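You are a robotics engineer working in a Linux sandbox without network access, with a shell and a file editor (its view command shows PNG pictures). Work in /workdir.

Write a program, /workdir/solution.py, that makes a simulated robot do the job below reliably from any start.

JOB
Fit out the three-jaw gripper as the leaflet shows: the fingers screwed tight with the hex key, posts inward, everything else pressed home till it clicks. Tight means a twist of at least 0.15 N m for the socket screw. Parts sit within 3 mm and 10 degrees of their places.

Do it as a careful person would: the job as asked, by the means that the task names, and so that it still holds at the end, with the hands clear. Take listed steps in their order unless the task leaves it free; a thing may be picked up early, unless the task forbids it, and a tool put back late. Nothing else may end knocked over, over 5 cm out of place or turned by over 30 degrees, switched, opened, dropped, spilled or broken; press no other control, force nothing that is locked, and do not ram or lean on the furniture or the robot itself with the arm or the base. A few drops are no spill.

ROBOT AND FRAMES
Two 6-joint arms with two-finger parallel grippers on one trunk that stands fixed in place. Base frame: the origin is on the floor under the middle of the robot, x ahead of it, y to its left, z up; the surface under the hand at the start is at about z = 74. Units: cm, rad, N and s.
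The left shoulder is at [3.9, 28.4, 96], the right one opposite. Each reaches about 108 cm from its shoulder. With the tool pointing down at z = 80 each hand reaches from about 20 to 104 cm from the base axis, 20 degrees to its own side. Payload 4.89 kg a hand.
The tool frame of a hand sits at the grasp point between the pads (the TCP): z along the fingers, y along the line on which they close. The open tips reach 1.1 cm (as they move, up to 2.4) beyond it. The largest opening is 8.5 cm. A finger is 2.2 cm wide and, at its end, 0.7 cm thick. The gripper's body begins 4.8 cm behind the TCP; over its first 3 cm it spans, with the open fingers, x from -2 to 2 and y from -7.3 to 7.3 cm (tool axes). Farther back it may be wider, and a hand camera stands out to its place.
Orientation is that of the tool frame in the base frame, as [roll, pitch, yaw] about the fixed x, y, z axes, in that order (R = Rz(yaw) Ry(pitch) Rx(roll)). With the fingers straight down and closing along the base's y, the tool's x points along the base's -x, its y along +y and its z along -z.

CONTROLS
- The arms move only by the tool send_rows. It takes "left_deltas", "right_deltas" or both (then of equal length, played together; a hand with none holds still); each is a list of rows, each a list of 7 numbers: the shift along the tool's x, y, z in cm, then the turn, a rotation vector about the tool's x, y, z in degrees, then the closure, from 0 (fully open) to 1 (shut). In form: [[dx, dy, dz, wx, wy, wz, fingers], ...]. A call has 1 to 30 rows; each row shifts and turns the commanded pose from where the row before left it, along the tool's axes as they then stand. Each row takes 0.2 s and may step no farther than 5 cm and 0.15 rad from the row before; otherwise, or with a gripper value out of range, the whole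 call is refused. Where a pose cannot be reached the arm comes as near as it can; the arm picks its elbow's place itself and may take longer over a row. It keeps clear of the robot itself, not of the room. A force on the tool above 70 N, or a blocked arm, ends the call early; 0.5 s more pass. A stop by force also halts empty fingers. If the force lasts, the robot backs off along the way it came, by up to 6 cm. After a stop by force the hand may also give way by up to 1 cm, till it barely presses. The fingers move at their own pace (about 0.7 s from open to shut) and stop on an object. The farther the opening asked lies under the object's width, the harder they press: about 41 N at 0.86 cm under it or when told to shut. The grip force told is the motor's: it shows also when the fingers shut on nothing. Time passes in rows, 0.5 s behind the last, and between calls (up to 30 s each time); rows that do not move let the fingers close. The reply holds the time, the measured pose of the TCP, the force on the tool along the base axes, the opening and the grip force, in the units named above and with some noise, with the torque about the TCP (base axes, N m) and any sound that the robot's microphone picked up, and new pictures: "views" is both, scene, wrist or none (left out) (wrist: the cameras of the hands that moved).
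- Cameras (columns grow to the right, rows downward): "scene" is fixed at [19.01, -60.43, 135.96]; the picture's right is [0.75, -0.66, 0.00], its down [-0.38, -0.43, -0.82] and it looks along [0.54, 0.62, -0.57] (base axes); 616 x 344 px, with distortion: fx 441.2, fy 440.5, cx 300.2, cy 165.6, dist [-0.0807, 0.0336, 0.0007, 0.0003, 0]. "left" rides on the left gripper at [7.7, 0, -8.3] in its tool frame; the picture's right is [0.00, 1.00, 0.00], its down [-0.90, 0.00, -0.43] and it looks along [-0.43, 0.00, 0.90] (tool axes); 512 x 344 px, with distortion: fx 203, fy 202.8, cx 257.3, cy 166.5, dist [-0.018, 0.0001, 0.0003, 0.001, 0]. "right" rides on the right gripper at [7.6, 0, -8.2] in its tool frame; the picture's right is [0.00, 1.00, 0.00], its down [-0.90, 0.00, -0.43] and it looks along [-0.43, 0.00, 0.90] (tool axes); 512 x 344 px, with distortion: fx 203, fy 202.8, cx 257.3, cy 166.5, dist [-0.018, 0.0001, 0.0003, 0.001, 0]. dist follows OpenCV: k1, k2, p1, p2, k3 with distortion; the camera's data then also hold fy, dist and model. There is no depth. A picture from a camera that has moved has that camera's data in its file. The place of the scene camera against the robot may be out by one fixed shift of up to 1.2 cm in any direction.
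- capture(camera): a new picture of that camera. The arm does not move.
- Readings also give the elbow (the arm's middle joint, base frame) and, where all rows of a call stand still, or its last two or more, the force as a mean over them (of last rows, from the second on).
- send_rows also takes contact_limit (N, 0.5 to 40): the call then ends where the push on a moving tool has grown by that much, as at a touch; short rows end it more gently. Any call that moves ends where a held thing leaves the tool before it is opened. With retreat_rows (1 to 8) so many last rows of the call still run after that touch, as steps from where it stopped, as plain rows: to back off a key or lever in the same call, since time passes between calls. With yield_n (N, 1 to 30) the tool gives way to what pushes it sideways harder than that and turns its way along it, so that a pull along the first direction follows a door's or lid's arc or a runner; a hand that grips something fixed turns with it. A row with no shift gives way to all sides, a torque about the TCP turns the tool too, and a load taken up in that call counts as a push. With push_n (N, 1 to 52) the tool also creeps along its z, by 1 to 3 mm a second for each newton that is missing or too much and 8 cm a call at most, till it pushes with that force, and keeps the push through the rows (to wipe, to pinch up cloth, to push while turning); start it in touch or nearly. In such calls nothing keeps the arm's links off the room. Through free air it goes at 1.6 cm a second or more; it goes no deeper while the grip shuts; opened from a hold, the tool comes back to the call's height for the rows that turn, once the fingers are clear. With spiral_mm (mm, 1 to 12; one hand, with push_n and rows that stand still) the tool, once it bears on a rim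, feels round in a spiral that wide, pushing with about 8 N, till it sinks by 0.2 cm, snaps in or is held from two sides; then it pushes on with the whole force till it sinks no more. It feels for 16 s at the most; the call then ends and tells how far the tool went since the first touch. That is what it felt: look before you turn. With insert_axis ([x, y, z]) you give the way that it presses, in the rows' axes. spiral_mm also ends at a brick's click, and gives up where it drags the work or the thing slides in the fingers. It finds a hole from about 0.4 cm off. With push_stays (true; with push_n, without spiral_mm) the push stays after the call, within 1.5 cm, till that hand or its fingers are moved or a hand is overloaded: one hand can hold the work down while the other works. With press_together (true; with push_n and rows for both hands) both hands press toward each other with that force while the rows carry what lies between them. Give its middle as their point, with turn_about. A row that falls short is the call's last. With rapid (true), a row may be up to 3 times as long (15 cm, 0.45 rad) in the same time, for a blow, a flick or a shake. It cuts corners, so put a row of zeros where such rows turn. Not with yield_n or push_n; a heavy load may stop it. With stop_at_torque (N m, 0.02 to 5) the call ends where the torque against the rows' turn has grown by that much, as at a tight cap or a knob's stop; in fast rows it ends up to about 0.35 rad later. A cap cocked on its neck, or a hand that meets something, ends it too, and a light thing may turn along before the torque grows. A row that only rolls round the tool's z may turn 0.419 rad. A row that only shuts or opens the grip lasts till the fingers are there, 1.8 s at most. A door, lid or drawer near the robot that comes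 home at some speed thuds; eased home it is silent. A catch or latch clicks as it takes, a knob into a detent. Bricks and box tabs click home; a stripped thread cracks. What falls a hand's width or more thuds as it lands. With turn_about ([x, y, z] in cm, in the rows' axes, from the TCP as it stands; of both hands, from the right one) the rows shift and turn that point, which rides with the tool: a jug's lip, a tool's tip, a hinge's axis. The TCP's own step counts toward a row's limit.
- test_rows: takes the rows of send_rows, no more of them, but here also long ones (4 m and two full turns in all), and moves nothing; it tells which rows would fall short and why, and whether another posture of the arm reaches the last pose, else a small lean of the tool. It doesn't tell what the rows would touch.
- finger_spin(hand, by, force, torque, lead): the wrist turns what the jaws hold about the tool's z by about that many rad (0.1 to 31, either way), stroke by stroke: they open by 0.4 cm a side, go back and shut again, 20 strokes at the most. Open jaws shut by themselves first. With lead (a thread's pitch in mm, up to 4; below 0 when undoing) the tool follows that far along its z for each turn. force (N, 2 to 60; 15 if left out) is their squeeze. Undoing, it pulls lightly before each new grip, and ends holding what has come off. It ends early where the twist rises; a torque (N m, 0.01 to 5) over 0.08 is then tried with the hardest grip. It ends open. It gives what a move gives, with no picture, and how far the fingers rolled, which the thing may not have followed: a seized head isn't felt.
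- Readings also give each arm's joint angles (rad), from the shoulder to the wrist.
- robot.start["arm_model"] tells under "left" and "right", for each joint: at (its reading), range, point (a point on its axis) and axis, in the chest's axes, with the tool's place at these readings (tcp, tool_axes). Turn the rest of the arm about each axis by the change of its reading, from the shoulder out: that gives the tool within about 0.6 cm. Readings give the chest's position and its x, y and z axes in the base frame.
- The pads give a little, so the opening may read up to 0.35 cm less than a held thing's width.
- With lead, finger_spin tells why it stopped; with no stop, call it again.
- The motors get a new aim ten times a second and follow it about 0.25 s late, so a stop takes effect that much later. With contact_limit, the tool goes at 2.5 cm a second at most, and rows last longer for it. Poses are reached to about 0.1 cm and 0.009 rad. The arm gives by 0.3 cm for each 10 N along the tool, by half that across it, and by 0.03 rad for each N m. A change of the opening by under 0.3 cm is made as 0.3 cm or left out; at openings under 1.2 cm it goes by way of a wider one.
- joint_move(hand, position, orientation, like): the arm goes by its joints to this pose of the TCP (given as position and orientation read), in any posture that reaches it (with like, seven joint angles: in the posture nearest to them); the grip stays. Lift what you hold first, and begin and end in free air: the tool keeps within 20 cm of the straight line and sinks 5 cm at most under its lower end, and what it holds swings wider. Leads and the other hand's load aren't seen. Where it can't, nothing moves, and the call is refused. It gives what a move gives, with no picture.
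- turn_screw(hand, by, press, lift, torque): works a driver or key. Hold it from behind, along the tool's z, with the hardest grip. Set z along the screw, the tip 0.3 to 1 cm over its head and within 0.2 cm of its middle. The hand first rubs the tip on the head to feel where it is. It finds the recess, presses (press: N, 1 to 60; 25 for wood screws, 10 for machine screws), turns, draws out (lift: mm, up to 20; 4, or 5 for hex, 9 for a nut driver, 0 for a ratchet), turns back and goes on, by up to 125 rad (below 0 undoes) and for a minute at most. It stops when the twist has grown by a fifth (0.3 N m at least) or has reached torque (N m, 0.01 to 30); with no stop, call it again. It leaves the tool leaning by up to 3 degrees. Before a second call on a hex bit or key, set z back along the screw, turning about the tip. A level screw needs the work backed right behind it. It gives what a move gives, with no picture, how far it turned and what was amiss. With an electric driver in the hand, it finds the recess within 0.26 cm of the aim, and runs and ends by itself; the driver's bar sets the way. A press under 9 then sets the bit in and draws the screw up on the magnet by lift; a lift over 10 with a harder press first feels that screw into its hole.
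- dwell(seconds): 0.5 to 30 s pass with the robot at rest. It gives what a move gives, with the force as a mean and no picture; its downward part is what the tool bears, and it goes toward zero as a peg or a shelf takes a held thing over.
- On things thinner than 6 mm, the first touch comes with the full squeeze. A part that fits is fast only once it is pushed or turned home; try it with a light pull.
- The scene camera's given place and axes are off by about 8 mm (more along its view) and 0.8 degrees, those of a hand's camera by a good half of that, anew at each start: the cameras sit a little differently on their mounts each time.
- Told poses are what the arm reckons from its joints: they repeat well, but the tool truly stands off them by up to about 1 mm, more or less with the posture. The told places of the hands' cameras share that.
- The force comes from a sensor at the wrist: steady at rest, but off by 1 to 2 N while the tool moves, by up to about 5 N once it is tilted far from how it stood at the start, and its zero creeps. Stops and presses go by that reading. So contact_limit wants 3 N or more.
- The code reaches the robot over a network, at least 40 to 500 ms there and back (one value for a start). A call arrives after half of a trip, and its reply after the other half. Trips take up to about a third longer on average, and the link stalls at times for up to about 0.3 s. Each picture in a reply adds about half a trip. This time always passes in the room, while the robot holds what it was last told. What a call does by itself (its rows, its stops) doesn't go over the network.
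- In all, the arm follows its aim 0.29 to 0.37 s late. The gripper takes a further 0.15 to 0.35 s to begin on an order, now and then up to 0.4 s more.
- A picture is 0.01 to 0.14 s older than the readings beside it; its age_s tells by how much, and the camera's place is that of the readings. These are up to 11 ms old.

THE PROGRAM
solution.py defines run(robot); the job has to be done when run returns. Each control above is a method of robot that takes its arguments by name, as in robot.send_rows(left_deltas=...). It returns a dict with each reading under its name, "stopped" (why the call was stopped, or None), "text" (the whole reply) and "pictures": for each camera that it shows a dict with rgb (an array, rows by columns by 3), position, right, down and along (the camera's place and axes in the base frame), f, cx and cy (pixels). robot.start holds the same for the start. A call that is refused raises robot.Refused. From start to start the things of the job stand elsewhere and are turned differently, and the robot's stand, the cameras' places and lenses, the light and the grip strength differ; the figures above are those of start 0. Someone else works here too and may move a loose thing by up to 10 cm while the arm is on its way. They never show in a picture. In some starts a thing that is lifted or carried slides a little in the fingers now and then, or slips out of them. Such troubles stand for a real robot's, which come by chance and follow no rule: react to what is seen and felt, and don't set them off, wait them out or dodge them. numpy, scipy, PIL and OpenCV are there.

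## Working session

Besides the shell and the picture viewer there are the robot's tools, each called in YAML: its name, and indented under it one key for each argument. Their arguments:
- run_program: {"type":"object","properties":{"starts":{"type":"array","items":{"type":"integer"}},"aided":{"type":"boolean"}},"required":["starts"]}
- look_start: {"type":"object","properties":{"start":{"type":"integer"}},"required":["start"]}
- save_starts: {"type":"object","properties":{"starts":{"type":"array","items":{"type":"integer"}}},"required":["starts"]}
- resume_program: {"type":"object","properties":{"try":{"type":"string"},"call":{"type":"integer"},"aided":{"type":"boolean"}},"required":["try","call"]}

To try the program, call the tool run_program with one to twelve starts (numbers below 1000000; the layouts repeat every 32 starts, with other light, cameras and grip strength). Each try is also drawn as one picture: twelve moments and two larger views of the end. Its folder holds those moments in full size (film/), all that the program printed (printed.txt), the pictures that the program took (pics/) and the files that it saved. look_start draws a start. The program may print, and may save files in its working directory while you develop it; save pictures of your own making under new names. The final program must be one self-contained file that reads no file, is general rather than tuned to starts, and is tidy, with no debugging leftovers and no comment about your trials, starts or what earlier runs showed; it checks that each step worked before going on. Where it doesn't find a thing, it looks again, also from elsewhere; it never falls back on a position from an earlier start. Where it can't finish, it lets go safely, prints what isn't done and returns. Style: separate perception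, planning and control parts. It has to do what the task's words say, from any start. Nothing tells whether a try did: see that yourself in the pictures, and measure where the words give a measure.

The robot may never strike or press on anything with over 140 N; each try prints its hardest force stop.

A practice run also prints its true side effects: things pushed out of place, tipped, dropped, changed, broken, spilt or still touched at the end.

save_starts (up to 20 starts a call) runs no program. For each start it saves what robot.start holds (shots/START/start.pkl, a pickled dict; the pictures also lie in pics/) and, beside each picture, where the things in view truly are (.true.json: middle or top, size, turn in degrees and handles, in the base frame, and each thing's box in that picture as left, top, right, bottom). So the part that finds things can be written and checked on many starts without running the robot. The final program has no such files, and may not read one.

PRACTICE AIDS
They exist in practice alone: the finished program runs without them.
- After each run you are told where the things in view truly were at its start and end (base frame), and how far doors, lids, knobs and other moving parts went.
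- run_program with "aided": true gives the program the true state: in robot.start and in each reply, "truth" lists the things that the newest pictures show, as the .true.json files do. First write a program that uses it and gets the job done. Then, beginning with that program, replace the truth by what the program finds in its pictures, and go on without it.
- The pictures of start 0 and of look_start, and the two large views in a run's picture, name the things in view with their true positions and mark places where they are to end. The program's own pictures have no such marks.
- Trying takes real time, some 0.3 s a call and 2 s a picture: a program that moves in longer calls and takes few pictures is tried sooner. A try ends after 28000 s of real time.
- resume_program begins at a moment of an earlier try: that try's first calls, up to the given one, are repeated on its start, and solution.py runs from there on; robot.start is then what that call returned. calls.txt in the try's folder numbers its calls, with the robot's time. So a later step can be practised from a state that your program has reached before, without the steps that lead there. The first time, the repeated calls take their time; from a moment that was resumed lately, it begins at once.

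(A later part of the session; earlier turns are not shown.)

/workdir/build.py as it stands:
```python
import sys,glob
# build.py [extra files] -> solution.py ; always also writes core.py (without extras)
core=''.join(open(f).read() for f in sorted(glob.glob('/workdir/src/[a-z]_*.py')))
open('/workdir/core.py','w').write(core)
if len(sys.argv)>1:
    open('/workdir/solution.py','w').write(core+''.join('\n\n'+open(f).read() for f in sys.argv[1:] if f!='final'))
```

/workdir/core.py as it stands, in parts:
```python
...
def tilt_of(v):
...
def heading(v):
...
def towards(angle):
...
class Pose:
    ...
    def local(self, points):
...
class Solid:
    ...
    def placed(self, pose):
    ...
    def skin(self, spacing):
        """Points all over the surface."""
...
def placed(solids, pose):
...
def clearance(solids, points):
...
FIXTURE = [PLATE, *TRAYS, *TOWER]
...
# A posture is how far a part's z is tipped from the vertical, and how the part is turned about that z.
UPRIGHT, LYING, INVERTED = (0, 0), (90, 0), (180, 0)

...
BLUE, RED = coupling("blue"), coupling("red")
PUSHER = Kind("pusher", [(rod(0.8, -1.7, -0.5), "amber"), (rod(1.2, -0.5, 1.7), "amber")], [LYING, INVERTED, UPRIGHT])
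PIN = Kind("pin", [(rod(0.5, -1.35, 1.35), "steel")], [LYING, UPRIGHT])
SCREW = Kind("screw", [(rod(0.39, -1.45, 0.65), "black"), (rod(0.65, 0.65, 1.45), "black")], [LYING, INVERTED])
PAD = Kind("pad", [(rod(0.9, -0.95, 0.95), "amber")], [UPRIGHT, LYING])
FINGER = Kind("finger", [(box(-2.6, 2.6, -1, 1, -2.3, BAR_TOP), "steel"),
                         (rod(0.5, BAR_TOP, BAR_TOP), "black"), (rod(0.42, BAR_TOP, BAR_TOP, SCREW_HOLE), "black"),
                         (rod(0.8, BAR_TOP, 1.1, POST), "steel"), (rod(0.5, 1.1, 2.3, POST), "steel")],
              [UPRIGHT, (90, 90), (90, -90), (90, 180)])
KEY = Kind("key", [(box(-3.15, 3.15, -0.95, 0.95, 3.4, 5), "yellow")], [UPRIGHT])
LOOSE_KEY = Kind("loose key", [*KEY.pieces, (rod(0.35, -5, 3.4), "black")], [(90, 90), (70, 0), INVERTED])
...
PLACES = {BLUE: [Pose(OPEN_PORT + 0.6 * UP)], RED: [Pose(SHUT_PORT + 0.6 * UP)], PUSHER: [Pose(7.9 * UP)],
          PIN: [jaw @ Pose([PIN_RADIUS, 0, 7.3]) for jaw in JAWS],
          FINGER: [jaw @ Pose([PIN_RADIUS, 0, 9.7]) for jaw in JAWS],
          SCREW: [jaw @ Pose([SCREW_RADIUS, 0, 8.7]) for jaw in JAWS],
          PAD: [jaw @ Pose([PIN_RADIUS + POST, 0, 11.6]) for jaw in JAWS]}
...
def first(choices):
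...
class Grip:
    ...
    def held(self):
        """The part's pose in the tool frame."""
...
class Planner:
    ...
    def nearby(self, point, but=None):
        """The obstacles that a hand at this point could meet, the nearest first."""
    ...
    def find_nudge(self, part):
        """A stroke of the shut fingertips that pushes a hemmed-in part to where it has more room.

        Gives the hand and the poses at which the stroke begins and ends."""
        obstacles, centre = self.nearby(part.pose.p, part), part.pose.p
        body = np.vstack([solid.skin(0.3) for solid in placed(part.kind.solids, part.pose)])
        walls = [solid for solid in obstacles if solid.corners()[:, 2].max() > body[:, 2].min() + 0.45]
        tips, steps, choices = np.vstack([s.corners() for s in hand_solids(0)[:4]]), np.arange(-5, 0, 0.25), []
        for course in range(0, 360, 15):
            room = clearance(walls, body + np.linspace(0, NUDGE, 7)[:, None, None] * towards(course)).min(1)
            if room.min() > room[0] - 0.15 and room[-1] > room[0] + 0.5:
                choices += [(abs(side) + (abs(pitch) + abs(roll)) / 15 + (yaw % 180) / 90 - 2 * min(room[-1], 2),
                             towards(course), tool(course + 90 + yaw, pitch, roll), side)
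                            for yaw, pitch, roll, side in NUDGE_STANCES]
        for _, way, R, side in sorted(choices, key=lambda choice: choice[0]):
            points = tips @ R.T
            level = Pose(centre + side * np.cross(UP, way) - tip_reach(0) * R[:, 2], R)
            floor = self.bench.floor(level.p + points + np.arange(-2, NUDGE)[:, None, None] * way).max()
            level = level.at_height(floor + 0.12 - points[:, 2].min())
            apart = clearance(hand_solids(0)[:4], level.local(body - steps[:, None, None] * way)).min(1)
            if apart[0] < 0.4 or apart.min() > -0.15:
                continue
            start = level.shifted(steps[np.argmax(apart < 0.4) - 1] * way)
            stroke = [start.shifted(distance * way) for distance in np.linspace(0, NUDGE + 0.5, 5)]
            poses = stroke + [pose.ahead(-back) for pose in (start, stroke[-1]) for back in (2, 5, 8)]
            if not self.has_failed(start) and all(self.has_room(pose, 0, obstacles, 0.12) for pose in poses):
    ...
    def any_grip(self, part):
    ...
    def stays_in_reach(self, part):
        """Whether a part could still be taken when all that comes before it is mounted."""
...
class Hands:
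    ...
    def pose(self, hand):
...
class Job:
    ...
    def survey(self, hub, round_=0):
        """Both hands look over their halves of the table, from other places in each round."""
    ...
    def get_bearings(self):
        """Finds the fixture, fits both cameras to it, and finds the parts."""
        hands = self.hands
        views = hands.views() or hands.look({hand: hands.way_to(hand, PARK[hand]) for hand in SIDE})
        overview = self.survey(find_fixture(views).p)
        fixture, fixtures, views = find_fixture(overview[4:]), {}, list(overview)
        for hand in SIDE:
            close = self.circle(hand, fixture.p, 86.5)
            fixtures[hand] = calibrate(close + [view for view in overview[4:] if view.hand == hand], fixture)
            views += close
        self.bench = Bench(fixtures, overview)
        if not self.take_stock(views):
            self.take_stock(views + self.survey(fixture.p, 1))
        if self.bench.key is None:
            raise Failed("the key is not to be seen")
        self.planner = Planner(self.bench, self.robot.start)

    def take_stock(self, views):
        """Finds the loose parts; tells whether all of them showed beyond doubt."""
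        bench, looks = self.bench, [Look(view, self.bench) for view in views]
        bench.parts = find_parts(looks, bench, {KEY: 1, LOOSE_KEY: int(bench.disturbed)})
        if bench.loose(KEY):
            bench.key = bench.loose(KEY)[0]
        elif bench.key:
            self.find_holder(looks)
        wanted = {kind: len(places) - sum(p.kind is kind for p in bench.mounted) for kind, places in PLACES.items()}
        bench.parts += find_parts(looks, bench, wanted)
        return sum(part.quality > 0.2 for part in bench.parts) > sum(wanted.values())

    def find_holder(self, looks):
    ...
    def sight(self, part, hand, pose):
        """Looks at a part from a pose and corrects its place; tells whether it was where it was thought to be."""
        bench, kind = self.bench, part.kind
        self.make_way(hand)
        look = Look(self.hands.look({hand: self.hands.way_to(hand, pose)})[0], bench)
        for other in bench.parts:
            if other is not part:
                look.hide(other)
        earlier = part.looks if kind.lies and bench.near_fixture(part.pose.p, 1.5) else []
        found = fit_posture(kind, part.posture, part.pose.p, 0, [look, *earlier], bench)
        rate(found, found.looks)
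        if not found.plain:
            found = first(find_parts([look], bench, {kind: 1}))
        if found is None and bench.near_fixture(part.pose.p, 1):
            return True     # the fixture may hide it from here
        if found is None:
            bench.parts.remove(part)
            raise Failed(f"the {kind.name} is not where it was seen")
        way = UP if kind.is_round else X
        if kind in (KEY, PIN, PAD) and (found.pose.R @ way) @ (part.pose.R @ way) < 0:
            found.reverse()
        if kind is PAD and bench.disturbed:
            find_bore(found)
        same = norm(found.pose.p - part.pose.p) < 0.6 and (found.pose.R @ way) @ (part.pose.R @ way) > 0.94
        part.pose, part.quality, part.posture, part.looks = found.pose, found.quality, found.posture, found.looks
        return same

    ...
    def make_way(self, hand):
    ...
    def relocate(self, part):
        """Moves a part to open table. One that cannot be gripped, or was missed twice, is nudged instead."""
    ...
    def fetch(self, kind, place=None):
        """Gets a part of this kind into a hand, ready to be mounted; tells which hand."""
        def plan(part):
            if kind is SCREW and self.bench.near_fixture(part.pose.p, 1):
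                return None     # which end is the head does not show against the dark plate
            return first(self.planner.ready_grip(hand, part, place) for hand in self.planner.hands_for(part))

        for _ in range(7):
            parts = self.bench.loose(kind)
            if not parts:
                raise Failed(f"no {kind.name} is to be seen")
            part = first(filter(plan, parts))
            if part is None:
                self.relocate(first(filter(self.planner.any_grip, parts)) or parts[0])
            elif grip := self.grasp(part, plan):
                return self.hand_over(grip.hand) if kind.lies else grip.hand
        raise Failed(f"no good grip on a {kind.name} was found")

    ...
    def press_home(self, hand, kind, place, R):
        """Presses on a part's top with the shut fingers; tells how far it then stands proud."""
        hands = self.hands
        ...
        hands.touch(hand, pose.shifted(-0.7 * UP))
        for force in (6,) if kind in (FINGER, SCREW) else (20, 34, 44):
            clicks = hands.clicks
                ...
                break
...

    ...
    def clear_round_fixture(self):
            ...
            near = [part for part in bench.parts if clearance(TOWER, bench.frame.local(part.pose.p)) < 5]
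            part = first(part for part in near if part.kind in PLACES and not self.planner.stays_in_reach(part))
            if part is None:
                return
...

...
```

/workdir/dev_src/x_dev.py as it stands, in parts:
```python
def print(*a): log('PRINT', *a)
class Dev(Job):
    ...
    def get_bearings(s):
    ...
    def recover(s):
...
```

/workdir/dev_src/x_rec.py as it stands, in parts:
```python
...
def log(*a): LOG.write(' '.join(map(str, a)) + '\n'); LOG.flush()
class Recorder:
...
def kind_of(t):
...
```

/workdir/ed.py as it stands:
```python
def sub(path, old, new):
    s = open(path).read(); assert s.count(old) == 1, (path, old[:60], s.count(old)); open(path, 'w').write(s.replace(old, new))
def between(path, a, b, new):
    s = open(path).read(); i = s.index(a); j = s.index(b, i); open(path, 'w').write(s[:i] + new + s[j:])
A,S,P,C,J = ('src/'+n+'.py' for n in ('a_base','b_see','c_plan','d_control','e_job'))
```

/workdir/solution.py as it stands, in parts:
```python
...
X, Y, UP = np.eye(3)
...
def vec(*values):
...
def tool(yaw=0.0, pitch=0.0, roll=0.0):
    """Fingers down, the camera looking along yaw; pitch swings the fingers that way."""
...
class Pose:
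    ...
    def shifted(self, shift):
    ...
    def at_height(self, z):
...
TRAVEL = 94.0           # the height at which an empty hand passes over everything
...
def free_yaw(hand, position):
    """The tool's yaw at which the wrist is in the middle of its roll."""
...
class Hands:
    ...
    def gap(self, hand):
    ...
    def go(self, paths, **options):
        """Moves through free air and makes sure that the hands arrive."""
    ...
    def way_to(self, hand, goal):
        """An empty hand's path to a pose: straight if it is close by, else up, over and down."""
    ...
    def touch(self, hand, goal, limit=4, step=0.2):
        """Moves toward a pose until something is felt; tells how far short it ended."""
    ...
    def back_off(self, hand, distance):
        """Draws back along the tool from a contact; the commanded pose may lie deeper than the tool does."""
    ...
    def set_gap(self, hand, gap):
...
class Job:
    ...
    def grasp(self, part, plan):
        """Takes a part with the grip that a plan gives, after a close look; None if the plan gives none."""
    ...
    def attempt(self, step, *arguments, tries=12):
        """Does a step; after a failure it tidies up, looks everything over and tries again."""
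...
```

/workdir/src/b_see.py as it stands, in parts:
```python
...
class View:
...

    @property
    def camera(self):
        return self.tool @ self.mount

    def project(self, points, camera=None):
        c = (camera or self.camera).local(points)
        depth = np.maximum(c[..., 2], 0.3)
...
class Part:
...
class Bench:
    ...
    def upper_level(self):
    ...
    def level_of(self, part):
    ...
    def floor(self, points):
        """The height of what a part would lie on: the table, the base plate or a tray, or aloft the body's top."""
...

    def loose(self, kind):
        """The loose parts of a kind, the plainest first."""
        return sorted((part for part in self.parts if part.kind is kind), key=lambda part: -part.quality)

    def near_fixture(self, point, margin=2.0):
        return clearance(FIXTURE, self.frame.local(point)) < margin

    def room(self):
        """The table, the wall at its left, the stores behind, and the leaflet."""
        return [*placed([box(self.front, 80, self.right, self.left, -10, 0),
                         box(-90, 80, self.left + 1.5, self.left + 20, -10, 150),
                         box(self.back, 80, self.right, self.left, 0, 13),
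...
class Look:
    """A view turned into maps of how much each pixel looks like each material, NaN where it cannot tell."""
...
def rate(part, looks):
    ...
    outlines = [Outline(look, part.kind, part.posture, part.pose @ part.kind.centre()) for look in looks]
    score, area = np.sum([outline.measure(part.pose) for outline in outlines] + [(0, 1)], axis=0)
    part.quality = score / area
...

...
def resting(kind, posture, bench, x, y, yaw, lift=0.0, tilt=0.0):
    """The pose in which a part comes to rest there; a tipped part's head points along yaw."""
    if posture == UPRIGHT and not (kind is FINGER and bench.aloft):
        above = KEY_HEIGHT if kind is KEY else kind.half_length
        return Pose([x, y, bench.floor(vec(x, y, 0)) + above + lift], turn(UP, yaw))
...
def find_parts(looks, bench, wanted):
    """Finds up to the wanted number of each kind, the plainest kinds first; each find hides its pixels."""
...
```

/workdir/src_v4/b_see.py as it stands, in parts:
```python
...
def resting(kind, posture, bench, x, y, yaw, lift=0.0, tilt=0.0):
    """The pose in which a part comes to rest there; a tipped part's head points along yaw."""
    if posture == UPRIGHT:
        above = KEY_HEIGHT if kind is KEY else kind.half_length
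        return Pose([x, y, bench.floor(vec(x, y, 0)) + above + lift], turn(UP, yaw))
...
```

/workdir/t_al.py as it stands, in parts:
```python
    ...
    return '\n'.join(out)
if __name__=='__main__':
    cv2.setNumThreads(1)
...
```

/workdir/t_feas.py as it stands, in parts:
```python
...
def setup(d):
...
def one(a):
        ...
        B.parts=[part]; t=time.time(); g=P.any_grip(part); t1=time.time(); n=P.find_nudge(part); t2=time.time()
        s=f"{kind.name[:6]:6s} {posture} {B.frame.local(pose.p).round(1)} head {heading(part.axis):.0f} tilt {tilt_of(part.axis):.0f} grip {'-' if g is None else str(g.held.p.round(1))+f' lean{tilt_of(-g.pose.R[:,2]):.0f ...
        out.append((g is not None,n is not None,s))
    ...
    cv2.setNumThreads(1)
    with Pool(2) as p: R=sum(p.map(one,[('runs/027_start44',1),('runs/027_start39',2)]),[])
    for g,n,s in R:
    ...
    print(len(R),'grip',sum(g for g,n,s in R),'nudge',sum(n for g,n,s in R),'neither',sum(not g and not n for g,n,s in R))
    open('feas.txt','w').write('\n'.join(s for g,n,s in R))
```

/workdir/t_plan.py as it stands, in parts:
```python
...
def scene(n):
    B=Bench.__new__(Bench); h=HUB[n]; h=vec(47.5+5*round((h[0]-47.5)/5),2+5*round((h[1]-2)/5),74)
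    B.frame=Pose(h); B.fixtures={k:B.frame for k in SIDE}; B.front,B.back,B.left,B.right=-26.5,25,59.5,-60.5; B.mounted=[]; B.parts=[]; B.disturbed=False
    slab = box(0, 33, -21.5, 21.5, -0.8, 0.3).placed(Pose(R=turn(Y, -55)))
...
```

```bash
cd /workdir; export OMP_NUM_THREADS=1 OPENBLAS_NUM_THREADS=1; python3 - <<'E'
from ed import *
sub(S,"""    if posture == UPRIGHT and not (kind is FINGER and bench.aloft):
        above""","""    if posture == UPRIGHT:
        above""")
sub(A,"UPRIGHT, LYING, INVERTED = (0, 0), (90, 0), (180, 0)","UPRIGHT, LEANING, LYING, INVERTED = (0, 0), (1, 0), (90, 0), (180, 0)")
sub(A,"[UPRIGHT, (90, 90), (90, -90), (90, 180)])","[UPRIGHT, (90, 90), (90, -90), (90, 180), LEANING])")
sub(S,"for outline in outlines] + [(0, 1)], axis=0)","for outline in outlines] + [(0, 1 + 4 * part.aloft)], axis=0)")
sub(S,"""    @property
    def usable(self):""","""    @property
    def certain(self):
        return self.quality > 0.2

    @property
    def usable(self):""")
between(S,"    def loose(self, kind):","    def near_fixture",'''    def loose(self, kind):
        """The loose parts of a kind, the plainest first."""
        return sorted((part for part in self.parts if part.kind is kind), key=lambda part: -part.quality)

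    def wanting(self):
        """How many of each kind are neither mounted nor seen beyond doubt."""
        known = [part.kind for part in self.mounted + [part for part in self.parts if part.certain]]
        return {LOOSE_KEY: int(KEY not in known and LOOSE_KEY not in known),
                **{kind: len(places) - known.count(kind) for kind, places in PLACES.items()}}

''')
sub(J,"""        wanted = {kind: len(places) - sum(p.kind is kind for p in bench.mounted) for kind, places in PLACES.items()}
        bench.parts += find_parts(looks, bench, wanted)
        return sum(part.quality > 0.2 for part in bench.parts) > sum(wanted.values())
""",'''        bench.parts += find_parts(looks, bench, bench.wanting())
        return not any(bench.wanting().values())

    def look_aloft(self, views):
        """Looks on top of the gripper's body for what is wanting; a find there ousts fainter ones on the table."""
        bench, upper = self.bench, self.bench.upper_level()
        for part in find_parts([Look(view, upper) for view in views], upper, bench.wanting()):
            doubtful = [other for other in bench.loose(part.kind) if not other.certain]
            if all(other.quality < part.quality for other in doubtful):
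                bench.parts = [part] + [other for other in bench.parts if other not in doubtful]
''')
sub(J,"""        if not self.take_stock(views):
            self.take_stock(views + self.survey(hub, 1))

    def sight""","""        if not self.take_stock(views):
            views += self.survey(hub, 1)
            if not self.take_stock(views):
                self.look_aloft(views)

    def sight""")
sub(J,"""        bench, kind = self.bench, part.kind
        self.make_way(hand)""","""        bench, kind = self.bench.level_of(part), part.kind
        self.make_way(hand)""")
sub(J,"""            part = first(filter(plan, parts))
            if part is None:
                self.relocate(first(filter(self.planner.any_grip, parts)) or parts[0])""",
"""            part = first(part for part in parts if part.aloft) or first(filter(plan, parts))
            if part is None or part.aloft:
                self.relocate(part or first(filter(self.planner.any_grip, parts)) or parts[0])""")
sub(J,"""            part = first(part for part in near if part.kind in PLACES and not self.planner.stays_in_reach(part))""",
"""            part = first(part for part in near
                         if part.kind in PLACES and (part.aloft or not self.planner.stays_in_reach(part)))""")
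sub(P,"""            floor = self.bench.floor(level.p + points""","""            floor = bench.floor(level.p + points""")
sub(P,"""        obstacles, centre = self.nearby(part.pose.p, part), part.pose.p
""","""        bench, obstacles, centre = self.bench.level_of(part), self.nearby(part.pose.p, part), part.pose.p
""")
sub(J,"else (20, 34, 44):","else (20, 32, 38, 44):")
E
python3 build.py; sed -i 's/B.disturbed=False$/B.disturbed=False; B.aloft=False/' t_plan.py; cat > t_feas2.py <<'E'
from t_feas import *
def one(a):
    d,seed=a; B,P=setup(d); rng=np.random.default_rng(seed); out=[]; U=B.upper_level()
    for it in range(int(sys.argv[1])):
        kind=[PIN,PIN,SCREW,SCREW,BLUE,PUSHER,PAD,FINGER][it%8]; ks=list(PLACES)
        B.mounted=[Part(k,B.frame@pl) for k in ks[:ks.index(kind)] for pl in PLACES[k]]+[Part(kind,B.frame@pl) for pl in PLACES[kind][:rng.integers(len(PLACES[kind]))]]
        posture=kind.postures[0] if kind not in (PAD,FINGER) else kind.postures[rng.integers(len(kind.postures))]
        while True:
            p=B.frame@(towards(rng.uniform(0,360))*rng.uniform(2,5.6)); pose=resting(kind,posture,U,*p[:2],rng.uniform(0,360))
            part=Part(kind,pose,0.5,posture,aloft=True); body=np.vstack([s.skin(0.3) for s in part.solids])
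            if clearance(placed(FIXTURE,B.frame)+[s for m in B.mounted for s in m.solids],body).min()>-0.05 and (kind is FINGER or body[:,2].min()<80.1 and body[:,2].min()>79.9): break
        B.parts=[part]; t=time.time(); g=P.any_grip(part); t1=time.time(); n=P.find_nudge(part); t2=time.time()
        s=f"{kind.name[:6]:6s} {posture} {B.frame.local(pose.p).round(1)} head {heading(part.axis):.0f} tilt {tilt_of(part.axis):.0f} grip {'-' if g is None else str(g.held.p.round(1))+f' lean{tilt_of(-g.pose.R[:,2]):.0f} o{g.opening-g.width:.1f}'} {t1-t:.1f}s nudge {'-' if n is None else f'{heading(n[2].p-n[1].p):.0f} lean{tilt_of(-n[1].R[:,2]):.0f}'} {t2-t1:.1f}s"
        out.append((g is not None,n is not None,s))
    return out
if __name__=='__main__':
    cv2.setNumThreads(1)
    with Pool(2) as p: R=sum(p.map(one,[('runs/027_start44',1),('runs/027_start39',2)]),[])
    for g,n,s in R:
        if not g: print(s)
    print(len(R),'grip',sum(g for g,n,s in R),'nudge',sum(n for g,n,s in R),'neither',sum(not g and not n for g,n,s in R))
    open('feas.txt','w').write('\n'.join(s for g,n,s in R))
E
time python3 t_feas2.py 32; python3 t_al.py '028_start[2345]*' 20
```

```text
screw  (90, 0) [-2.9 -0.8  6.6] head 58 tilt 83 grip - 8.3s nudge - 9.1s
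screw  (90, 0) [ 0.5 -3.9  6.6] head 54 tilt 83 grip - 8.0s nudge - 10.2s
pin    (90, 0) [ 2.3 -2.1  6.5] head 8 tilt 90 grip - 7.3s nudge - 7.8s
screw  (90, 0) [-3.2  1.8  6.6] head -72 tilt 83 grip - 7.4s nudge - 9.8s
pin    (90, 0) [1.6 2.2 6.5] head 159 tilt 90 grip - 7.3s nudge - 7.5s
screw  (90, 0) [-2.6  0.4  6.6] head -72 tilt 83 grip - 8.5s nudge - 9.1s
blue c (90, 0) [-3.5 -0.6  6.8] head -123 tilt 90 grip - 9.2s nudge - 16.8s
pad    (0, 0) [1.3 2.8 6.9] head 0 tilt 0 grip - 5.4s nudge - 12.8s
finger (1, 0) [-4.3 -1.2  8.3] head -133 tilt 0 grip - 1.4s nudge 165 lean12 0.7s
64 grip 55 nudge 34 neither 8
028_start21 #58 6s want ['pin', 'scr'] | pin39 a13 e0.14 dt0 dy-88 | scr17 a15 e0.68 dt2 dy69
028_start27 #62 16s want ['fin', 'pin', 'scr'] | fin46 a28 e0.06 dt0 dy-0 | pin22 a19 e0.03 dt0 dy-92 | scr20 a18 e0.27 dt4 dy117
028_start29 #61 20s want ['fin', 'pin', 'scr'] | pin35 a14 e0.22 dt0 dy-92 | scr21 a14 FALSE [-2.4  0.8  6.9] | MISSED gripper finger [-4.1  0.3  9. ] tilt 18
028_start36 #61 17s want ['fin', 'pin', 'scr'] | fin28(1, 0) a26 e0.24 dt-4 dy-6 | pin23 a13 e0.07 dt0 dy91 | scr14 a17 e0.37 dt2 dy110
028_start38 #63 6s want ['pin', 'scr'] | pin24 a13 e0.25 dt0 dy-90 | scr25 a18 e0.20 dt2 dy-83
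028_start42 #63 19s want ['fin', 'pin', 'scr'] | fin31(90, 90) a18 FALSE [3.5 2.1 6.4] | scr14 a16 e0.35 dt2 dy-74 | MISSED gripper finger [-7.2  0.6  6.1] tilt 106 | MISSED dowel pin [1.3 2.8 6.5] tilt 90
028_start44 #55 19s want ['fin', 'scr', 'pin'] | fin43 a16 e0.04 dt0 dy-0 | scr23 a13 e0.08 dt2 dy-59
028_start47 #59 19s want ['fin', 'pin', 'scr'] | pin30 a17 e0.11 dt0 dy92 | MISSED gripper finger [-4.  -0.4  9. ] tilt 21 | MISSED socket screw [0.7 4.1 6.5] tilt 81
028_start52 #67 18s want ['fin', 'pin', 'scr'] | fin34 a30 e0.06 dt0 dy0 | pin36 a12 e0.12 dt0 dy91 | scr26 a14 e0.07 dt2 dy-96
real	6m40.543s
user	12m39.566s
sys	0m1.046s
```

```bash
cd /workdir; cat > dev_src/x_top2.py <<'E'
def run(robot):
    robot = Recorder(robot); job = Dev(robot); H = job.hands
    rng = np.random.default_rng(int(abs(robot.start['left_position'][0]) * 100))
    try:
        job.get_bearings(); B, P = job.bench, job.planner
        kinds = [PIN, SCREW, FINGER, PAD, PUSHER, BLUE, PIN, SCREW]; rng.shuffle(kinds)
        for kind in kinds[:2]:
            try:
                part = first(p for p in B.loose(kind) if P.any_grip(p))
                grip = part and job.grasp(part, P.any_grip)
                if not grip: continue
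                hand = grip.hand; held = job.held[hand][1]
                spot = B.frame @ (towards(rng.choice([60, 180, 300]) + rng.uniform(-15, 15)) * rng.uniform(3.2, 4.2) + 6 * UP)
                turned = Pose(R=tool(free_yaw(hand, spot) + rng.uniform(-80, 80)))
                pose = turned.shifted(spot - turned @ held.p + UP * (rng.uniform(2.2, 3.5) + 1.5 * (kind is FINGER)))
                H.go({hand: H.way_to(hand, pose.at_height(TRAVEL))}); H.touch(hand, pose, 4, 0.5)
                H.set_gap(hand, H.gap(hand) + 1.0); del job.held[hand]; H.back_off(hand, 6)
                log('DROP', kind.name, B.frame.local(spot).round(1))
            except job.troubles as e:
                log('PRINT', e); job.recover()
            def clear():
                log('ALOFT', [(p.kind.name, round(p.quality, 2), B.frame.local(p.pose.p).round(1).tolist()) for p in B.parts if p.aloft],
                    'TOP', [(t['name'], B.frame.local(vec(*t['centre'])).round(1).tolist(), t['tilt']) for t in robot.truth if t['centre'][2] > 77.5 and kind_of(t) and 'key' not in t['name']])
                while any(p.aloft for p in B.loose(kind)):
                    job.relocate(first(p for p in B.loose(kind) if p.aloft))
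            job.upset = True
            log('RESULT', kind.name, job.attempt(clear, tries=3))
        robot.tag = 'end'; job.survey(B.frame.p)
        log('END', [(t['name'], B.frame.local(vec(*t['centre'])).round(1).tolist(), t['tilt']) for t in robot.truth if t['centre'][2] > 77.5 and kind_of(t) and 'key' not in t['name']])
    except Exception:
        log(traceback.format_exc())
E
python3 build.py dev_src/x_rec.py dev_src/x_dev.py dev_src/x_top2.py; python3 -c "import ast;ast.parse(open('solution.py').read())"
```

```text
(no output)
```

run_program:
  starts: [1,3,5,9,10,11,13,14,20,24]
  aided: true

```text
start 1: the program ran to its end; ended at 504 s after 99 calls; force stops 0; side effects: none; picture: runs/030_start1/film.png
truly, at the start (base frame, cm): gripper finger middle [63.8, -19.3, 76.3], turned -88.0 degrees; gripper finger middle [41.1, -13.4, 76.3], turned 75.0 degrees; gripper finger middle [49.4, -18.2, 76.3], turned -36.0 degrees; brass pusher middle [65.1, 35.0, 75.2], turned 171.0 degrees; blue air coupling middle [58.0, 7.9, 74.8], turned -128.0 degrees; red air coupling middle [45.7, 22.9, 74.8], turned -22.0 degrees; dowel pin middle [68.2, 9.3, 74.5], turned -159.0 degrees; dowel pin middle [72.3, -12.2, 74.5], turned 40.0 degrees; dowel pin middle [51.3, 8.8, 74.5], turned 153.0 degrees; socket screw middle [42.1, -4.7, 74.5], turned 126.0 degrees; socket screw middle [71.1, 22.2, 74.5], turned 141.0 degrees; socket screw middle [50.2, 30.6, 74.5], turned 110.0 degrees; orange finger pad middle [63.1, 8.9, 74.9], turned 130.0 degrees; orange finger pad middle [51.1, -27.3, 74.9], turned 112.0 degrees; orange finger pad middle [71.6, -28.8, 74.9], turned 113.0 degrees; tee-handle hex key middle [55.0, -37.5, 79.5], turned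 35.0 degrees
truly, at the end (base frame, cm): gripper finger middle [75.5, 15.5, 74.9], turned 28.0 degrees; gripper finger middle [41.1, -13.4, 76.3], turned 75.0 degrees; gripper finger middle [49.4, -18.2, 76.3], turned -36.0 degrees; brass pusher middle [65.1, 35.0, 75.2], turned 171.0 degrees; blue air coupling middle [58.0, 7.9, 74.8], turned -128.0 degrees; red air coupling middle [45.7, 22.9, 74.8], turned -22.0 degrees; dowel pin middle [42.9, 4.5, 74.5], turned 39.0 degrees; dowel pin middle [72.3, -12.2, 74.5], turned 40.0 degrees; dowel pin middle [51.3, 8.8, 74.5], turned 153.0 degrees; socket screw middle [42.1, -4.7, 74.5], turned 126.0 degrees; socket screw middle [71.1, 22.2, 74.5], turned 141.0 degrees; socket screw middle [50.2, 30.6, 74.5], turned 110.0 degrees; orange finger pad middle [63.1, 8.9, 74.9], turned 130.0 degrees; orange finger pad middle [51.1, -27.3, 74.9], turned 112.0 degrees; orange finger pad middle [71.6, -28.8, 74.9], turned 113.0 degrees; coupling holder middle [53.0, 20.8, 74.6], turned -90.0 degrees

start 3: the program ran to its end; ended at 427 s after 92 calls; force stops 0; side effects: none; picture: runs/030_start3/film.png
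truly, at the start (base frame, cm): gripper finger middle [65.9, -11.6, 76.3], turned -114.0 degrees; gripper finger middle [41.8, 2.2, 76.3], turned 41.0 degrees; gripper finger middle [51.8, -10.2, 76.3], turned -29.0 degrees; brass pusher middle [51.2, -19.1, 75.2], turned 131.0 degrees; blue air coupling middle [68.0, 35.5, 74.8], turned 173.0 degrees; red air coupling middle [56.4, 34.5, 74.8], turned 26.0 degrees; dowel pin middle [34.9, 6.8, 74.5], turned -88.0 degrees; dowel pin middle [67.1, 27.5, 74.5], turned -50.0 degrees; dowel pin middle [63.0, 37.2, 74.5], turned -160.0 degrees; socket screw middle [36.8, 20.5, 74.5], turned 94.0 degrees; socket screw middle [43.2, 15.5, 74.5], turned 137.0 degrees; socket screw middle [40.2, 24.9, 74.5], turned -5.0 degrees; orange finger pad middle [68.3, 8.7, 74.9], turned -150.0 degrees; orange finger pad middle [37.7, 11.6, 74.9], turned 9.0 degrees; orange finger pad middle [40.3, -15.2, 74.9], turned 26.0 degrees; screw holder middle [59.0, 23.5, 74.8], turned -90.0 degrees
truly, at the end (base frame, cm): gripper finger middle [65.2, -13.0, 76.3], turned 147.0 degrees; gripper finger middle [41.8, 2.2, 76.3], turned 41.0 degrees; gripper finger middle [51.8, -10.2, 76.3], turned -29.0 degrees; brass pusher middle [38.0, -7.3, 75.2], turned -134.0 degrees; blue air coupling middle [68.0, 35.5, 74.8], turned 173.0 degrees; red air coupling middle [56.4, 34.5, 74.8], turned 26.0 degrees; dowel pin middle [34.9, 6.8, 74.5], turned -88.0 degrees; dowel pin middle [67.1, 27.5, 74.5], turned -50.0 degrees; dowel pin middle [63.0, 37.2, 74.5], turned -160.0 degrees; socket screw middle [36.8, 20.5, 74.5], turned 94.0 degrees; socket screw middle [43.2, 15.5, 74.5], turned 137.0 degrees; socket screw middle [40.2, 24.9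, 74.5], turned -5.0 degrees; orange finger pad middle [68.3, 8.7, 74.9], turned -150.0 degrees; orange finger pad middle [37.7, 11.6, 74.9], turned 9.0 degrees; orange finger pad middle [40.3, -15.2, 74.9], turned 26.0 degrees; coupling holder middle [48.0, 25.8, 74.6], turned -90.0 degrees

start 5: the program ran to its end; ended at 320 s after 72 calls; force stops 0; side effects: none; picture: runs/030_start5/film.png
truly, at the start (base frame, cm): gripper finger middle [63.0, -32.2, 76.3], turned 31.0 degrees; gripper finger middle [49.6, -16.6, 76.3], turned 167.0 degrees; gripper finger middle [62.3, -8.2, 76.3], turned 104.0 degrees; brass pusher middle [44.6, 11.4, 75.2], turned -68.0 degrees; blue air coupling middle [55.5, 22.4, 74.8], turned 37.0 degrees; red air coupling middle [80.2, 37.7, 74.8], turned -65.0 degrees; dowel pin middle [70.9, 26.8, 74.5], turned 51.0 degrees; dowel pin middle [71.9, -10.0, 74.5], turned -173.0 degrees; dowel pin middle [40.6, 35.6, 74.5], turned 94.0 degrees; socket screw middle [77.2, 31.1, 74.5], turned -126.0 degrees; socket screw middle [47.1, -6.5, 74.5], turned 157.0 degrees; socket screw middle [44.6, 4.7, 74.5], turned -93.0 degrees; orange finger pad middle [57.2, -8.8, 74.9], turned 139.0 degrees; orange finger pad middle [52.4, -9.9, 74.9], turned 14.0 degrees; orange finger pad middle [70.3, -6.2, 74.9], turned -125.0 degrees; tee-handle hex key middle [50.9, -29.9, 79.5], turned 28.0 degrees
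truly, at the end (base frame, cm): gripper finger middle [63.0, -32.2, 76.3], turned 31.0 degrees; gripper finger middle [49.6, -16.6, 76.3], turned 167.0 degrees; gripper finger middle [62.3, -8.2, 76.3], turned 104.0 degrees; brass pusher middle [44.6, 11.4, 75.2], turned -68.0 degrees; blue air coupling middle [46.1, 20.3, 74.8], turned -100.0 degrees; red air coupling middle [80.2, 37.7, 74.8], turned -65.0 degrees; dowel pin middle [70.7, 19.1, 74.5], turned -4.0 degrees; dowel pin middle [71.9, -10.0, 74.5], turned -173.0 degrees; dowel pin middle [40.6, 35.6, 74.5], turned 94.0 degrees; socket screw middle [77.2, 31.1, 74.5], turned -126.0 degrees; socket screw middle [47.1, -6.5, 74.5], turned 157.0 degrees; socket screw middle [44.6, 4.7, 74.5], turned -93.0 degrees; orange finger pad middle [57.2, -8.8, 74.9], turned 139.0 degrees; orange finger pad middle [52.4, -9.9, 74.9], turned 14.0 degrees; orange finger pad middle [70.3, -6.2, 74.9], turned -125.0 degrees; coupling holder middle [53.0, 30.8, 74.6], turned -90.0 degrees

start 9: the program ran to its end; ended at 235 s after 55 calls; force stops 0; side effects: none; picture: runs/030_start9/film.png
truly, at the start (base frame, cm): gripper finger middle [46.8, -29.1, 76.3], turned -93.0 degrees; gripper finger middle [56.6, -38.2, 76.3], turned 24.0 degrees; gripper finger middle [43.6, -22.0, 76.3], turned 160.0 degrees; brass pusher middle [32.6, -13.8, 75.2], turned 133.0 degrees; blue air coupling middle [39.8, -15.0, 74.8], turned 33.0 degrees; red air coupling middle [56.0, 15.9, 74.8], turned -97.0 degrees; dowel pin middle [30.4, 10.8, 74.5], turned 92.0 degrees; dowel pin middle [57.5, 32.9, 74.5], turned -9.0 degrees; dowel pin middle [48.7, -14.1, 74.5], turned 94.0 degrees; socket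 screw middle [62.1, 27.1, 74.5], turned 123.0 degrees; socket screw middle [53.7, -16.5, 74.5], turned 110.0 degrees; socket screw middle [38.6, -9.8, 75.3], turned 59.0 degrees; orange finger pad middle [31.1, -19.0, 74.9], turned 161.0 degrees; orange finger pad middle [57.2, -10.6, 74.9], turned -104.0 degrees; orange finger pad middle [46.8, -15.8, 74.9], turned 13.0 degrees; tee-handle hex key middle [38.5, -37.7, 79.5], turned -4.0 degrees
truly, at the end (base frame, cm): gripper finger middle [46.8, -29.1, 76.3], turned -94.0 degrees; gripper finger middle [44.3, -13.5, 75.2], turned 106.0 degrees; gripper finger middle [43.6, -22.0, 76.3], turned 160.0 degrees; brass pusher middle [32.6, -13.8, 75.2], turned 133.0 degrees; blue air coupling middle [39.8, -15.0, 74.8], turned 33.0 degrees; red air coupling middle [56.0, 15.9, 74.8], turned -97.0 degrees; dowel pin middle [30.4, 10.8, 74.5], turned 92.0 degrees; dowel pin middle [48.8, -25.9, 74.5], turned 73.0 degrees; socket screw middle [62.1, 27.1, 74.5], turned 123.0 degrees; socket screw middle [53.7, -16.5, 74.5], turned 110.0 degrees; socket screw middle [38.6, -9.8, 75.3], turned 59.0 degrees; orange finger pad middle [31.1, -19.0, 74.9], turned 161.0 degrees; orange finger pad middle [59.8, -19.4, 74.9], turned -91.0 degrees; orange finger pad middle [46.5, -16.8, 74.9], turned 10.0 degrees; coupling holder middle [38.0, 20.8, 74.6], turned -90.0 degrees; tee-handle hex key middle [38.5, -37.7, 79.5], turned -4.0 degrees

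start 10: the program ran to its end; ended at 392 s after 92 calls; force stops 0; side effects: none; picture: runs/030_start10/film.png
truly, at the start (base frame, cm): gripper finger middle [55.4, -21.2, 76.3], turned 151.0 degrees; gripper finger middle [67.0, -28.4, 76.3], turned 73.0 degrees; gripper finger middle [35.5, -18.8, 76.3], turned 123.0 degrees; brass pusher middle [32.0, 34.8, 75.2], turned -125.0 degrees; blue air coupling middle [37.6, 7.5, 74.8], turned 177.0 degrees; red air coupling middle [46.4, 39.3, 74.8], turned 99.0 degrees; dowel pin middle [37.1, 34.9, 74.5], turned -82.0 degrees; dowel pin middle [68.3, 31.8, 74.5], turned 68.0 degrees; dowel pin middle [34.6, 1.1, 74.5], turned -26.0 degrees; socket screw middle [56.0, 10.7, 74.9], turned 38.0 degrees; socket screw middle [31.0, 11.4, 74.5], turned -151.0 degrees; socket screw middle [51.6, 14.1, 74.5], turned -72.0 degrees; orange finger pad middle [41.9, -12.7, 74.9], turned 7.0 degrees; orange finger pad middle [34.6, -11.9, 74.9], turned -53.0 degrees; orange finger pad middle [67.2, -36.8, 74.9], turned 176.0 degrees; gripper leaflet middle [79.1, 0.8, 87.3], turned -83.0 degrees
truly, at the end (base frame, cm): gripper finger middle [55.4, -21.2, 76.3], turned 151.0 degrees; gripper finger middle [67.0, -28.4, 76.3], turned 73.0 degrees; gripper finger middle [35.5, -18.8, 76.3], turned 123.0 degrees; brass pusher middle [32.0, 34.8, 75.2], turned -125.0 degrees; blue air coupling middle [37.6, 7.5, 74.8], turned 177.0 degrees; red air coupling middle [46.4, 39.3, 74.8], turned 99.0 degrees; dowel pin middle [37.1, 34.9, 74.5], turned -82.0 degrees; dowel pin middle [49.5, -13.0, 74.5], turned -114.0 degrees; dowel pin middle [34.6, 1.1, 74.5], turned -26.0 degrees; socket screw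 middle [56.0, 10.7, 74.9], turned 38.0 degrees; socket screw middle [31.0, 11.4, 74.5], turned -151.0 degrees; socket screw middle [51.6, 14.1, 74.5], turned -72.0 degrees; orange finger pad middle [60.0, -12.9, 74.9], turned 93.0 degrees; orange finger pad middle [34.6, -11.9, 74.9], turned -53.0 degrees; orange finger pad middle [67.2, -36.8, 74.9], turned 176.0 degrees; coupling holder middle [43.0, 25.8, 74.6], turned -90.0 degrees

start 11: the program ran to its end; ended at 392 s after 90 calls; force stops 0; side effects: none; picture: runs/030_start11/film.png
truly, at the start (base frame, cm): gripper finger middle [49.3, -15.8, 76.3], turned -126.0 degrees; gripper finger middle [41.4, -26.2, 76.3], turned -121.0 degrees; gripper finger middle [34.0, -26.6, 76.3], turned -154.0 degrees; brass pusher middle [47.9, 33.8, 75.2], turned -79.0 degrees; blue air coupling middle [33.5, -6.1, 74.8], turned 21.0 degrees; red air coupling middle [29.0, 9.2, 74.8], turned -110.0 degrees; dowel pin middle [36.6, 35.5, 74.5], turned -42.0 degrees; dowel pin middle [56.1, 13.6, 74.5], turned -23.0 degrees; dowel pin middle [37.3, -18.6, 74.5], turned 130.0 degrees; socket screw middle [60.8, -4.9, 74.5], turned 32.0 degrees; socket screw middle [38.3, 29.6, 74.5], turned 56.0 degrees; socket screw middle [25.7, -2.1, 74.5], turned -156.0 degrees; orange finger pad middle [55.5, -21.4, 74.9], turned 26.0 degrees; orange finger pad middle [59.9, 5.3, 74.9], turned 24.0 degrees; orange finger pad middle [26.4, -11.7, 74.9], turned -95.0 degrees; gripper leaflet middle [73.9, -3.1, 87.3], turned -87.0 degrees
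truly, at the end (base frame, cm): gripper finger middle [49.3, -15.8, 76.3], turned -126.0 degrees; gripper finger middle [41.4, -26.2, 76.3], turned -121.0 degrees; gripper finger middle [34.0, -26.6, 76.3], turned -154.0 degrees; brass pusher middle [47.9, 33.8, 75.2], turned -79.0 degrees; blue air coupling middle [38.5, 10.4, 74.8], turned 62.0 degrees; red air coupling middle [29.0, 9.2, 74.8], turned -110.0 degrees; dowel pin middle [50.3, -28.6, 74.5], turned -91.0 degrees; dowel pin middle [56.1, 13.6, 74.5], turned -23.0 degrees; dowel pin middle [37.3, -18.6, 74.5], turned 130.0 degrees; socket screw middle [60.8, -4.9, 74.5], turned 32.0 degrees; socket screw middle [38.3, 29.6, 74.5], turned 56.0 degrees; socket screw middle [25.7, -2.1, 74.5], turned -156.0 degrees; orange finger pad middle [55.5, -21.4, 74.9], turned 26.0 degrees; orange finger pad middle [59.9, 5.3, 74.9], turned 24.0 degrees; orange finger pad middle [26.4, -11.7, 74.9], turned -95.0 degrees; coupling holder middle [38.0, 20.8, 74.6], turned -90.0 degrees

start 13: the program ran to its end; ended at 336 s after 76 calls; force stops 0; side effects: none; picture: runs/030_start13/film.png
truly, at the start (base frame, cm): gripper finger middle [48.4, -19.5, 76.3], turned -69.0 degrees; gripper finger middle [29.5, -20.2, 76.3], turned -180.0 degrees; gripper finger middle [40.8, -16.6, 76.3], turned -121.0 degrees; brass pusher middle [51.3, 32.2, 75.2], turned 54.0 degrees; blue air coupling middle [39.2, 37.5, 74.8], turned 31.0 degrees; red air coupling middle [45.9, 7.5, 74.8], turned 2.0 degrees; dowel pin middle [27.9, -6.7, 74.5], turned 143.0 degrees; dowel pin middle [61.8, 28.7, 74.5], turned -172.0 degrees; dowel pin middle [56.5, 22.4, 74.5], turned -135.0 degrees; socket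 screw middle [29.1, -1.7, 74.5], turned 106.0 degrees; socket screw middle [33.8, 3.7, 74.5], turned 81.0 degrees; socket screw middle [54.9, -16.2, 74.5], turned 111.0 degrees; orange finger pad middle [33.7, -2.7, 74.9], turned 173.0 degrees; orange finger pad middle [50.1, -40.5, 74.9], turned -6.0 degrees; orange finger pad middle [31.7, -14.7, 74.9], turned 155.0 degrees; gripper leaflet middle [73.1, -4.1, 87.3], turned -81.0 degrees
truly, at the end (base frame, cm): gripper finger middle [32.7, 2.3, 74.9], turned 122.0 degrees; gripper finger middle [29.5, -20.2, 76.3], turned -180.0 degrees; gripper finger middle [40.8, -16.6, 76.3], turned -121.0 degrees; brass pusher middle [51.3, 32.2, 75.2], turned 54.0 degrees; blue air coupling middle [39.2, 37.5, 74.8], turned 31.0 degrees; red air coupling middle [45.9, 7.5, 74.8], turned 2.0 degrees; dowel pin middle [27.9, -6.7, 74.5], turned 143.0 degrees; dowel pin middle [61.8, 28.7, 74.5], turned -172.0 degrees; dowel pin middle [47.1, -21.1, 74.5], turned -80.0 degrees; socket screw middle [29.1, -1.7, 74.5], turned 106.0 degrees; socket screw middle [33.8, 3.9, 74.5], turned 26.0 degrees; socket screw middle [54.9, -16.2, 74.5], turned 111.0 degrees; orange finger pad middle [33.3, -3.3, 74.9], turned -176.0 degrees; orange finger pad middle [50.1, -40.5, 74.9], turned -6.0 degrees; orange finger pad middle [31.7, -14.7, 74.9], turned 155.0 degrees; tee-handle hex key middle [37.0, -33.9, 79.5], turned -11.0 degrees

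start 14: the program ran to its end; ended at 421 s after 90 calls; force stops 0; side effects: none; picture: runs/030_start14/film.png
truly, at the start (base frame, cm): gripper finger middle [54.2, -30.5, 76.3], turned 79.0 degrees; gripper finger middle [48.2, -28.1, 76.3], turned -101.0 degrees; gripper finger middle [52.3, -17.9, 76.3], turned -162.0 degrees; brass pusher middle [59.9, -16.6, 75.2], turned 35.0 degrees; blue air coupling middle [66.5, 3.3, 74.8], turned 54.0 degrees; red air coupling middle [48.4, 9.3, 74.8], turned -34.0 degrees; dowel pin middle [67.1, 14.7, 74.5], turned -104.0 degrees; dowel pin middle [41.2, 3.9, 74.5], turned -21.0 degrees; dowel pin middle [64.4, 8.2, 74.5], turned -152.0 degrees; socket screw middle [46.6, 28.6, 74.5], turned -179.0 degrees; socket screw middle [68.9, -1.3, 74.5], turned 109.0 degrees; socket screw middle [40.1, -20.0, 74.5], turned -140.0 degrees; orange finger pad middle [68.3, -13.9, 74.9], turned 95.0 degrees; orange finger pad middle [52.7, -22.7, 74.9], turned 63.0 degrees; orange finger pad middle [76.4, -28.0, 74.9], turned -153.0 degrees; screw holder middle [59.0, 18.5, 74.8], turned -90.0 degrees
truly, at the end (base frame, cm): gripper finger middle [54.2, -30.5, 76.3], turned 79.0 degrees; gripper finger middle [48.2, -28.1, 76.3], turned -101.0 degrees; gripper finger middle [52.3, -17.9, 76.3], turned -162.0 degrees; brass pusher middle [38.0, 12.0, 75.2], turned 65.0 degrees; blue air coupling middle [66.5, 3.3, 74.8], turned 54.0 degrees; red air coupling middle [48.4, 9.3, 74.8], turned -34.0 degrees; dowel pin middle [67.1, 14.7, 74.5], turned -104.0 degrees; dowel pin middle [41.2, 3.9, 74.5], turned -21.0 degrees; dowel pin middle [39.4, -6.0, 74.5], turned 122.0 degrees; socket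 screw middle [46.6, 28.6, 74.5], turned -179.0 degrees; socket screw middle [68.9, -1.3, 74.5], turned 109.0 degrees; socket screw middle [40.1, -20.0, 74.5], turned -140.0 degrees; orange finger pad middle [68.3, -13.9, 74.9], turned 95.0 degrees; orange finger pad middle [52.7, -22.7, 74.9], turned 63.0 degrees; orange finger pad middle [76.4, -28.0, 74.9], turned -153.0 degrees; coupling holder middle [48.0, 20.8, 74.6], turned -90.0 degrees

start 20: the program ran to its end; ended at 417 s after 85 calls; force stops 0; side effects: none; picture: runs/030_start20/film.png
truly, at the start (base frame, cm): gripper finger middle [37.1, -1.4, 76.3], turned -101.0 degrees; gripper finger middle [54.0, -25.7, 76.3], turned 171.0 degrees; gripper finger middle [60.8, -10.8, 76.3], turned 103.0 degrees; brass pusher middle [45.5, -13.1, 75.2], turned 14.0 degrees; blue air coupling middle [45.5, 17.9, 74.8], turned -170.0 degrees; red air coupling middle [58.4, 34.1, 74.8], turned 95.0 degrees; dowel pin middle [53.8, -6.6, 75.0], turned -127.0 degrees; dowel pin middle [52.4, 34.4, 74.5], turned -118.0 degrees; dowel pin middle [32.1, 15.8, 74.5], turned 51.0 degrees; socket screw middle [37.2, 30.3, 74.5], turned -96.0 degrees; socket screw middle [35.7, 11.0, 74.5], turned 64.0 degrees; socket screw middle [61.9, -0.4, 74.5], turned -1.0 degrees; orange finger pad middle [46.4, -20.3, 74.9], turned 58.0 degrees; orange finger pad middle [40.8, -11.9, 74.9], turned 148.0 degrees; orange finger pad middle [35.6, -12.1, 74.9], turned 163.0 degrees; screw holder middle [54.0, 23.5, 74.8], turned -90.0 degrees
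truly, at the end (base frame, cm): gripper finger middle [37.1, -1.4, 76.3], turned -101.0 degrees; gripper finger middle [54.0, -25.7, 76.3], turned 171.0 degrees; gripper finger middle [60.8, -10.8, 76.3], turned 103.0 degrees; brass pusher middle [45.5, -13.1, 75.2], turned 14.0 degrees; blue air coupling middle [45.5, 17.9, 74.8], turned -170.0 degrees; red air coupling middle [58.4, 34.1, 74.8], turned 95.0 degrees; dowel pin middle [53.8, -6.6, 75.0], turned -127.0 degrees; dowel pin middle [55.1, 40.8, 74.5], turned 152.0 degrees; dowel pin middle [32.1, 15.8, 74.5], turned 51.0 degrees; socket screw middle [37.2, 30.3, 74.5], turned -96.0 degrees; socket screw middle [35.1, 8.0, 74.5], turned 112.0 degrees; socket screw middle [61.9, -0.4, 74.5], turned -1.0 degrees; orange finger pad middle [46.4, -20.3, 74.9], turned 58.0 degrees; orange finger pad middle [40.8, -11.9, 74.9], turned 148.0 degrees; orange finger pad middle [35.6, -12.1, 74.9], turned 163.0 degrees; coupling holder middle [43.0, 25.8, 74.6], turned -90.0 degrees

start 24: the program ran to its end; ended at 424 s after 91 calls; force stops 0; side effects: none; picture: runs/030_start24/film.png
truly, at the start (base frame, cm): gripper finger middle [79.9, -16.0, 76.3], turned -127.0 degrees; gripper finger middle [62.0, -17.9, 76.3], turned -66.0 degrees; gripper finger middle [55.7, -12.7, 76.3], turned 57.0 degrees; brass pusher middle [62.0, 35.8, 75.2], turned 90.0 degrees; blue air coupling middle [52.6, -4.8, 74.8], turned 22.0 degrees; red air coupling middle [81.3, 14.0, 74.8], turned -102.0 degrees; dowel pin middle [83.1, 5.0, 74.5], turned -128.0 degrees; dowel pin middle [66.7, 8.8, 74.5], turned -4.0 degrees; dowel pin middle [51.2, 7.8, 74.5], turned 50.0 degrees; socket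 screw middle [76.1, 32.4, 74.5], turned 157.0 degrees; socket screw middle [77.9, 28.7, 74.5], turned 70.0 degrees; socket screw middle [50.2, 16.1, 74.5], turned -91.0 degrees; orange finger pad middle [68.3, -14.0, 74.9], turned 157.0 degrees; orange finger pad middle [57.4, 1.9, 74.9], turned -153.0 degrees; orange finger pad middle [58.4, -5.7, 74.9], turned -100.0 degrees; coupling holder middle [63.0, 20.8, 74.6], turned -90.0 degrees
truly, at the end (base frame, cm): gripper finger middle [79.9, -16.0, 76.3], turned -127.0 degrees; gripper finger middle [62.0, -17.9, 76.3], turned -66.0 degrees; gripper finger middle [55.7, -12.7, 76.3], turned 57.0 degrees; brass pusher middle [62.0, 35.8, 75.2], turned 90.0 degrees; blue air coupling middle [52.6, -4.8, 74.8], turned 22.0 degrees; red air coupling middle [81.3, 14.0, 74.8], turned -102.0 degrees; dowel pin middle [83.1, 5.0, 74.5], turned -128.0 degrees; dowel pin middle [66.7, 8.8, 74.5], turned -4.0 degrees; dowel pin middle [51.2, 7.8, 74.5], turned 50.0 degrees; socket screw middle [76.1, 32.4, 74.5], turned 157.0 degrees; socket screw middle [77.9, 28.7, 74.5], turned 70.0 degrees; socket screw middle [52.9, 16.5, 74.5], turned 68.0 degrees; orange finger pad middle [71.1, -19.4, 74.9], turned -90.0 degrees; orange finger pad middle [57.4, 1.9, 74.9], turned -153.0 degrees; orange finger pad middle [58.4, -5.7, 74.9], turned -100.0 degrees; tee-handle hex key middle [66.1, -28.9, 79.5], turned -31.0 degrees
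```

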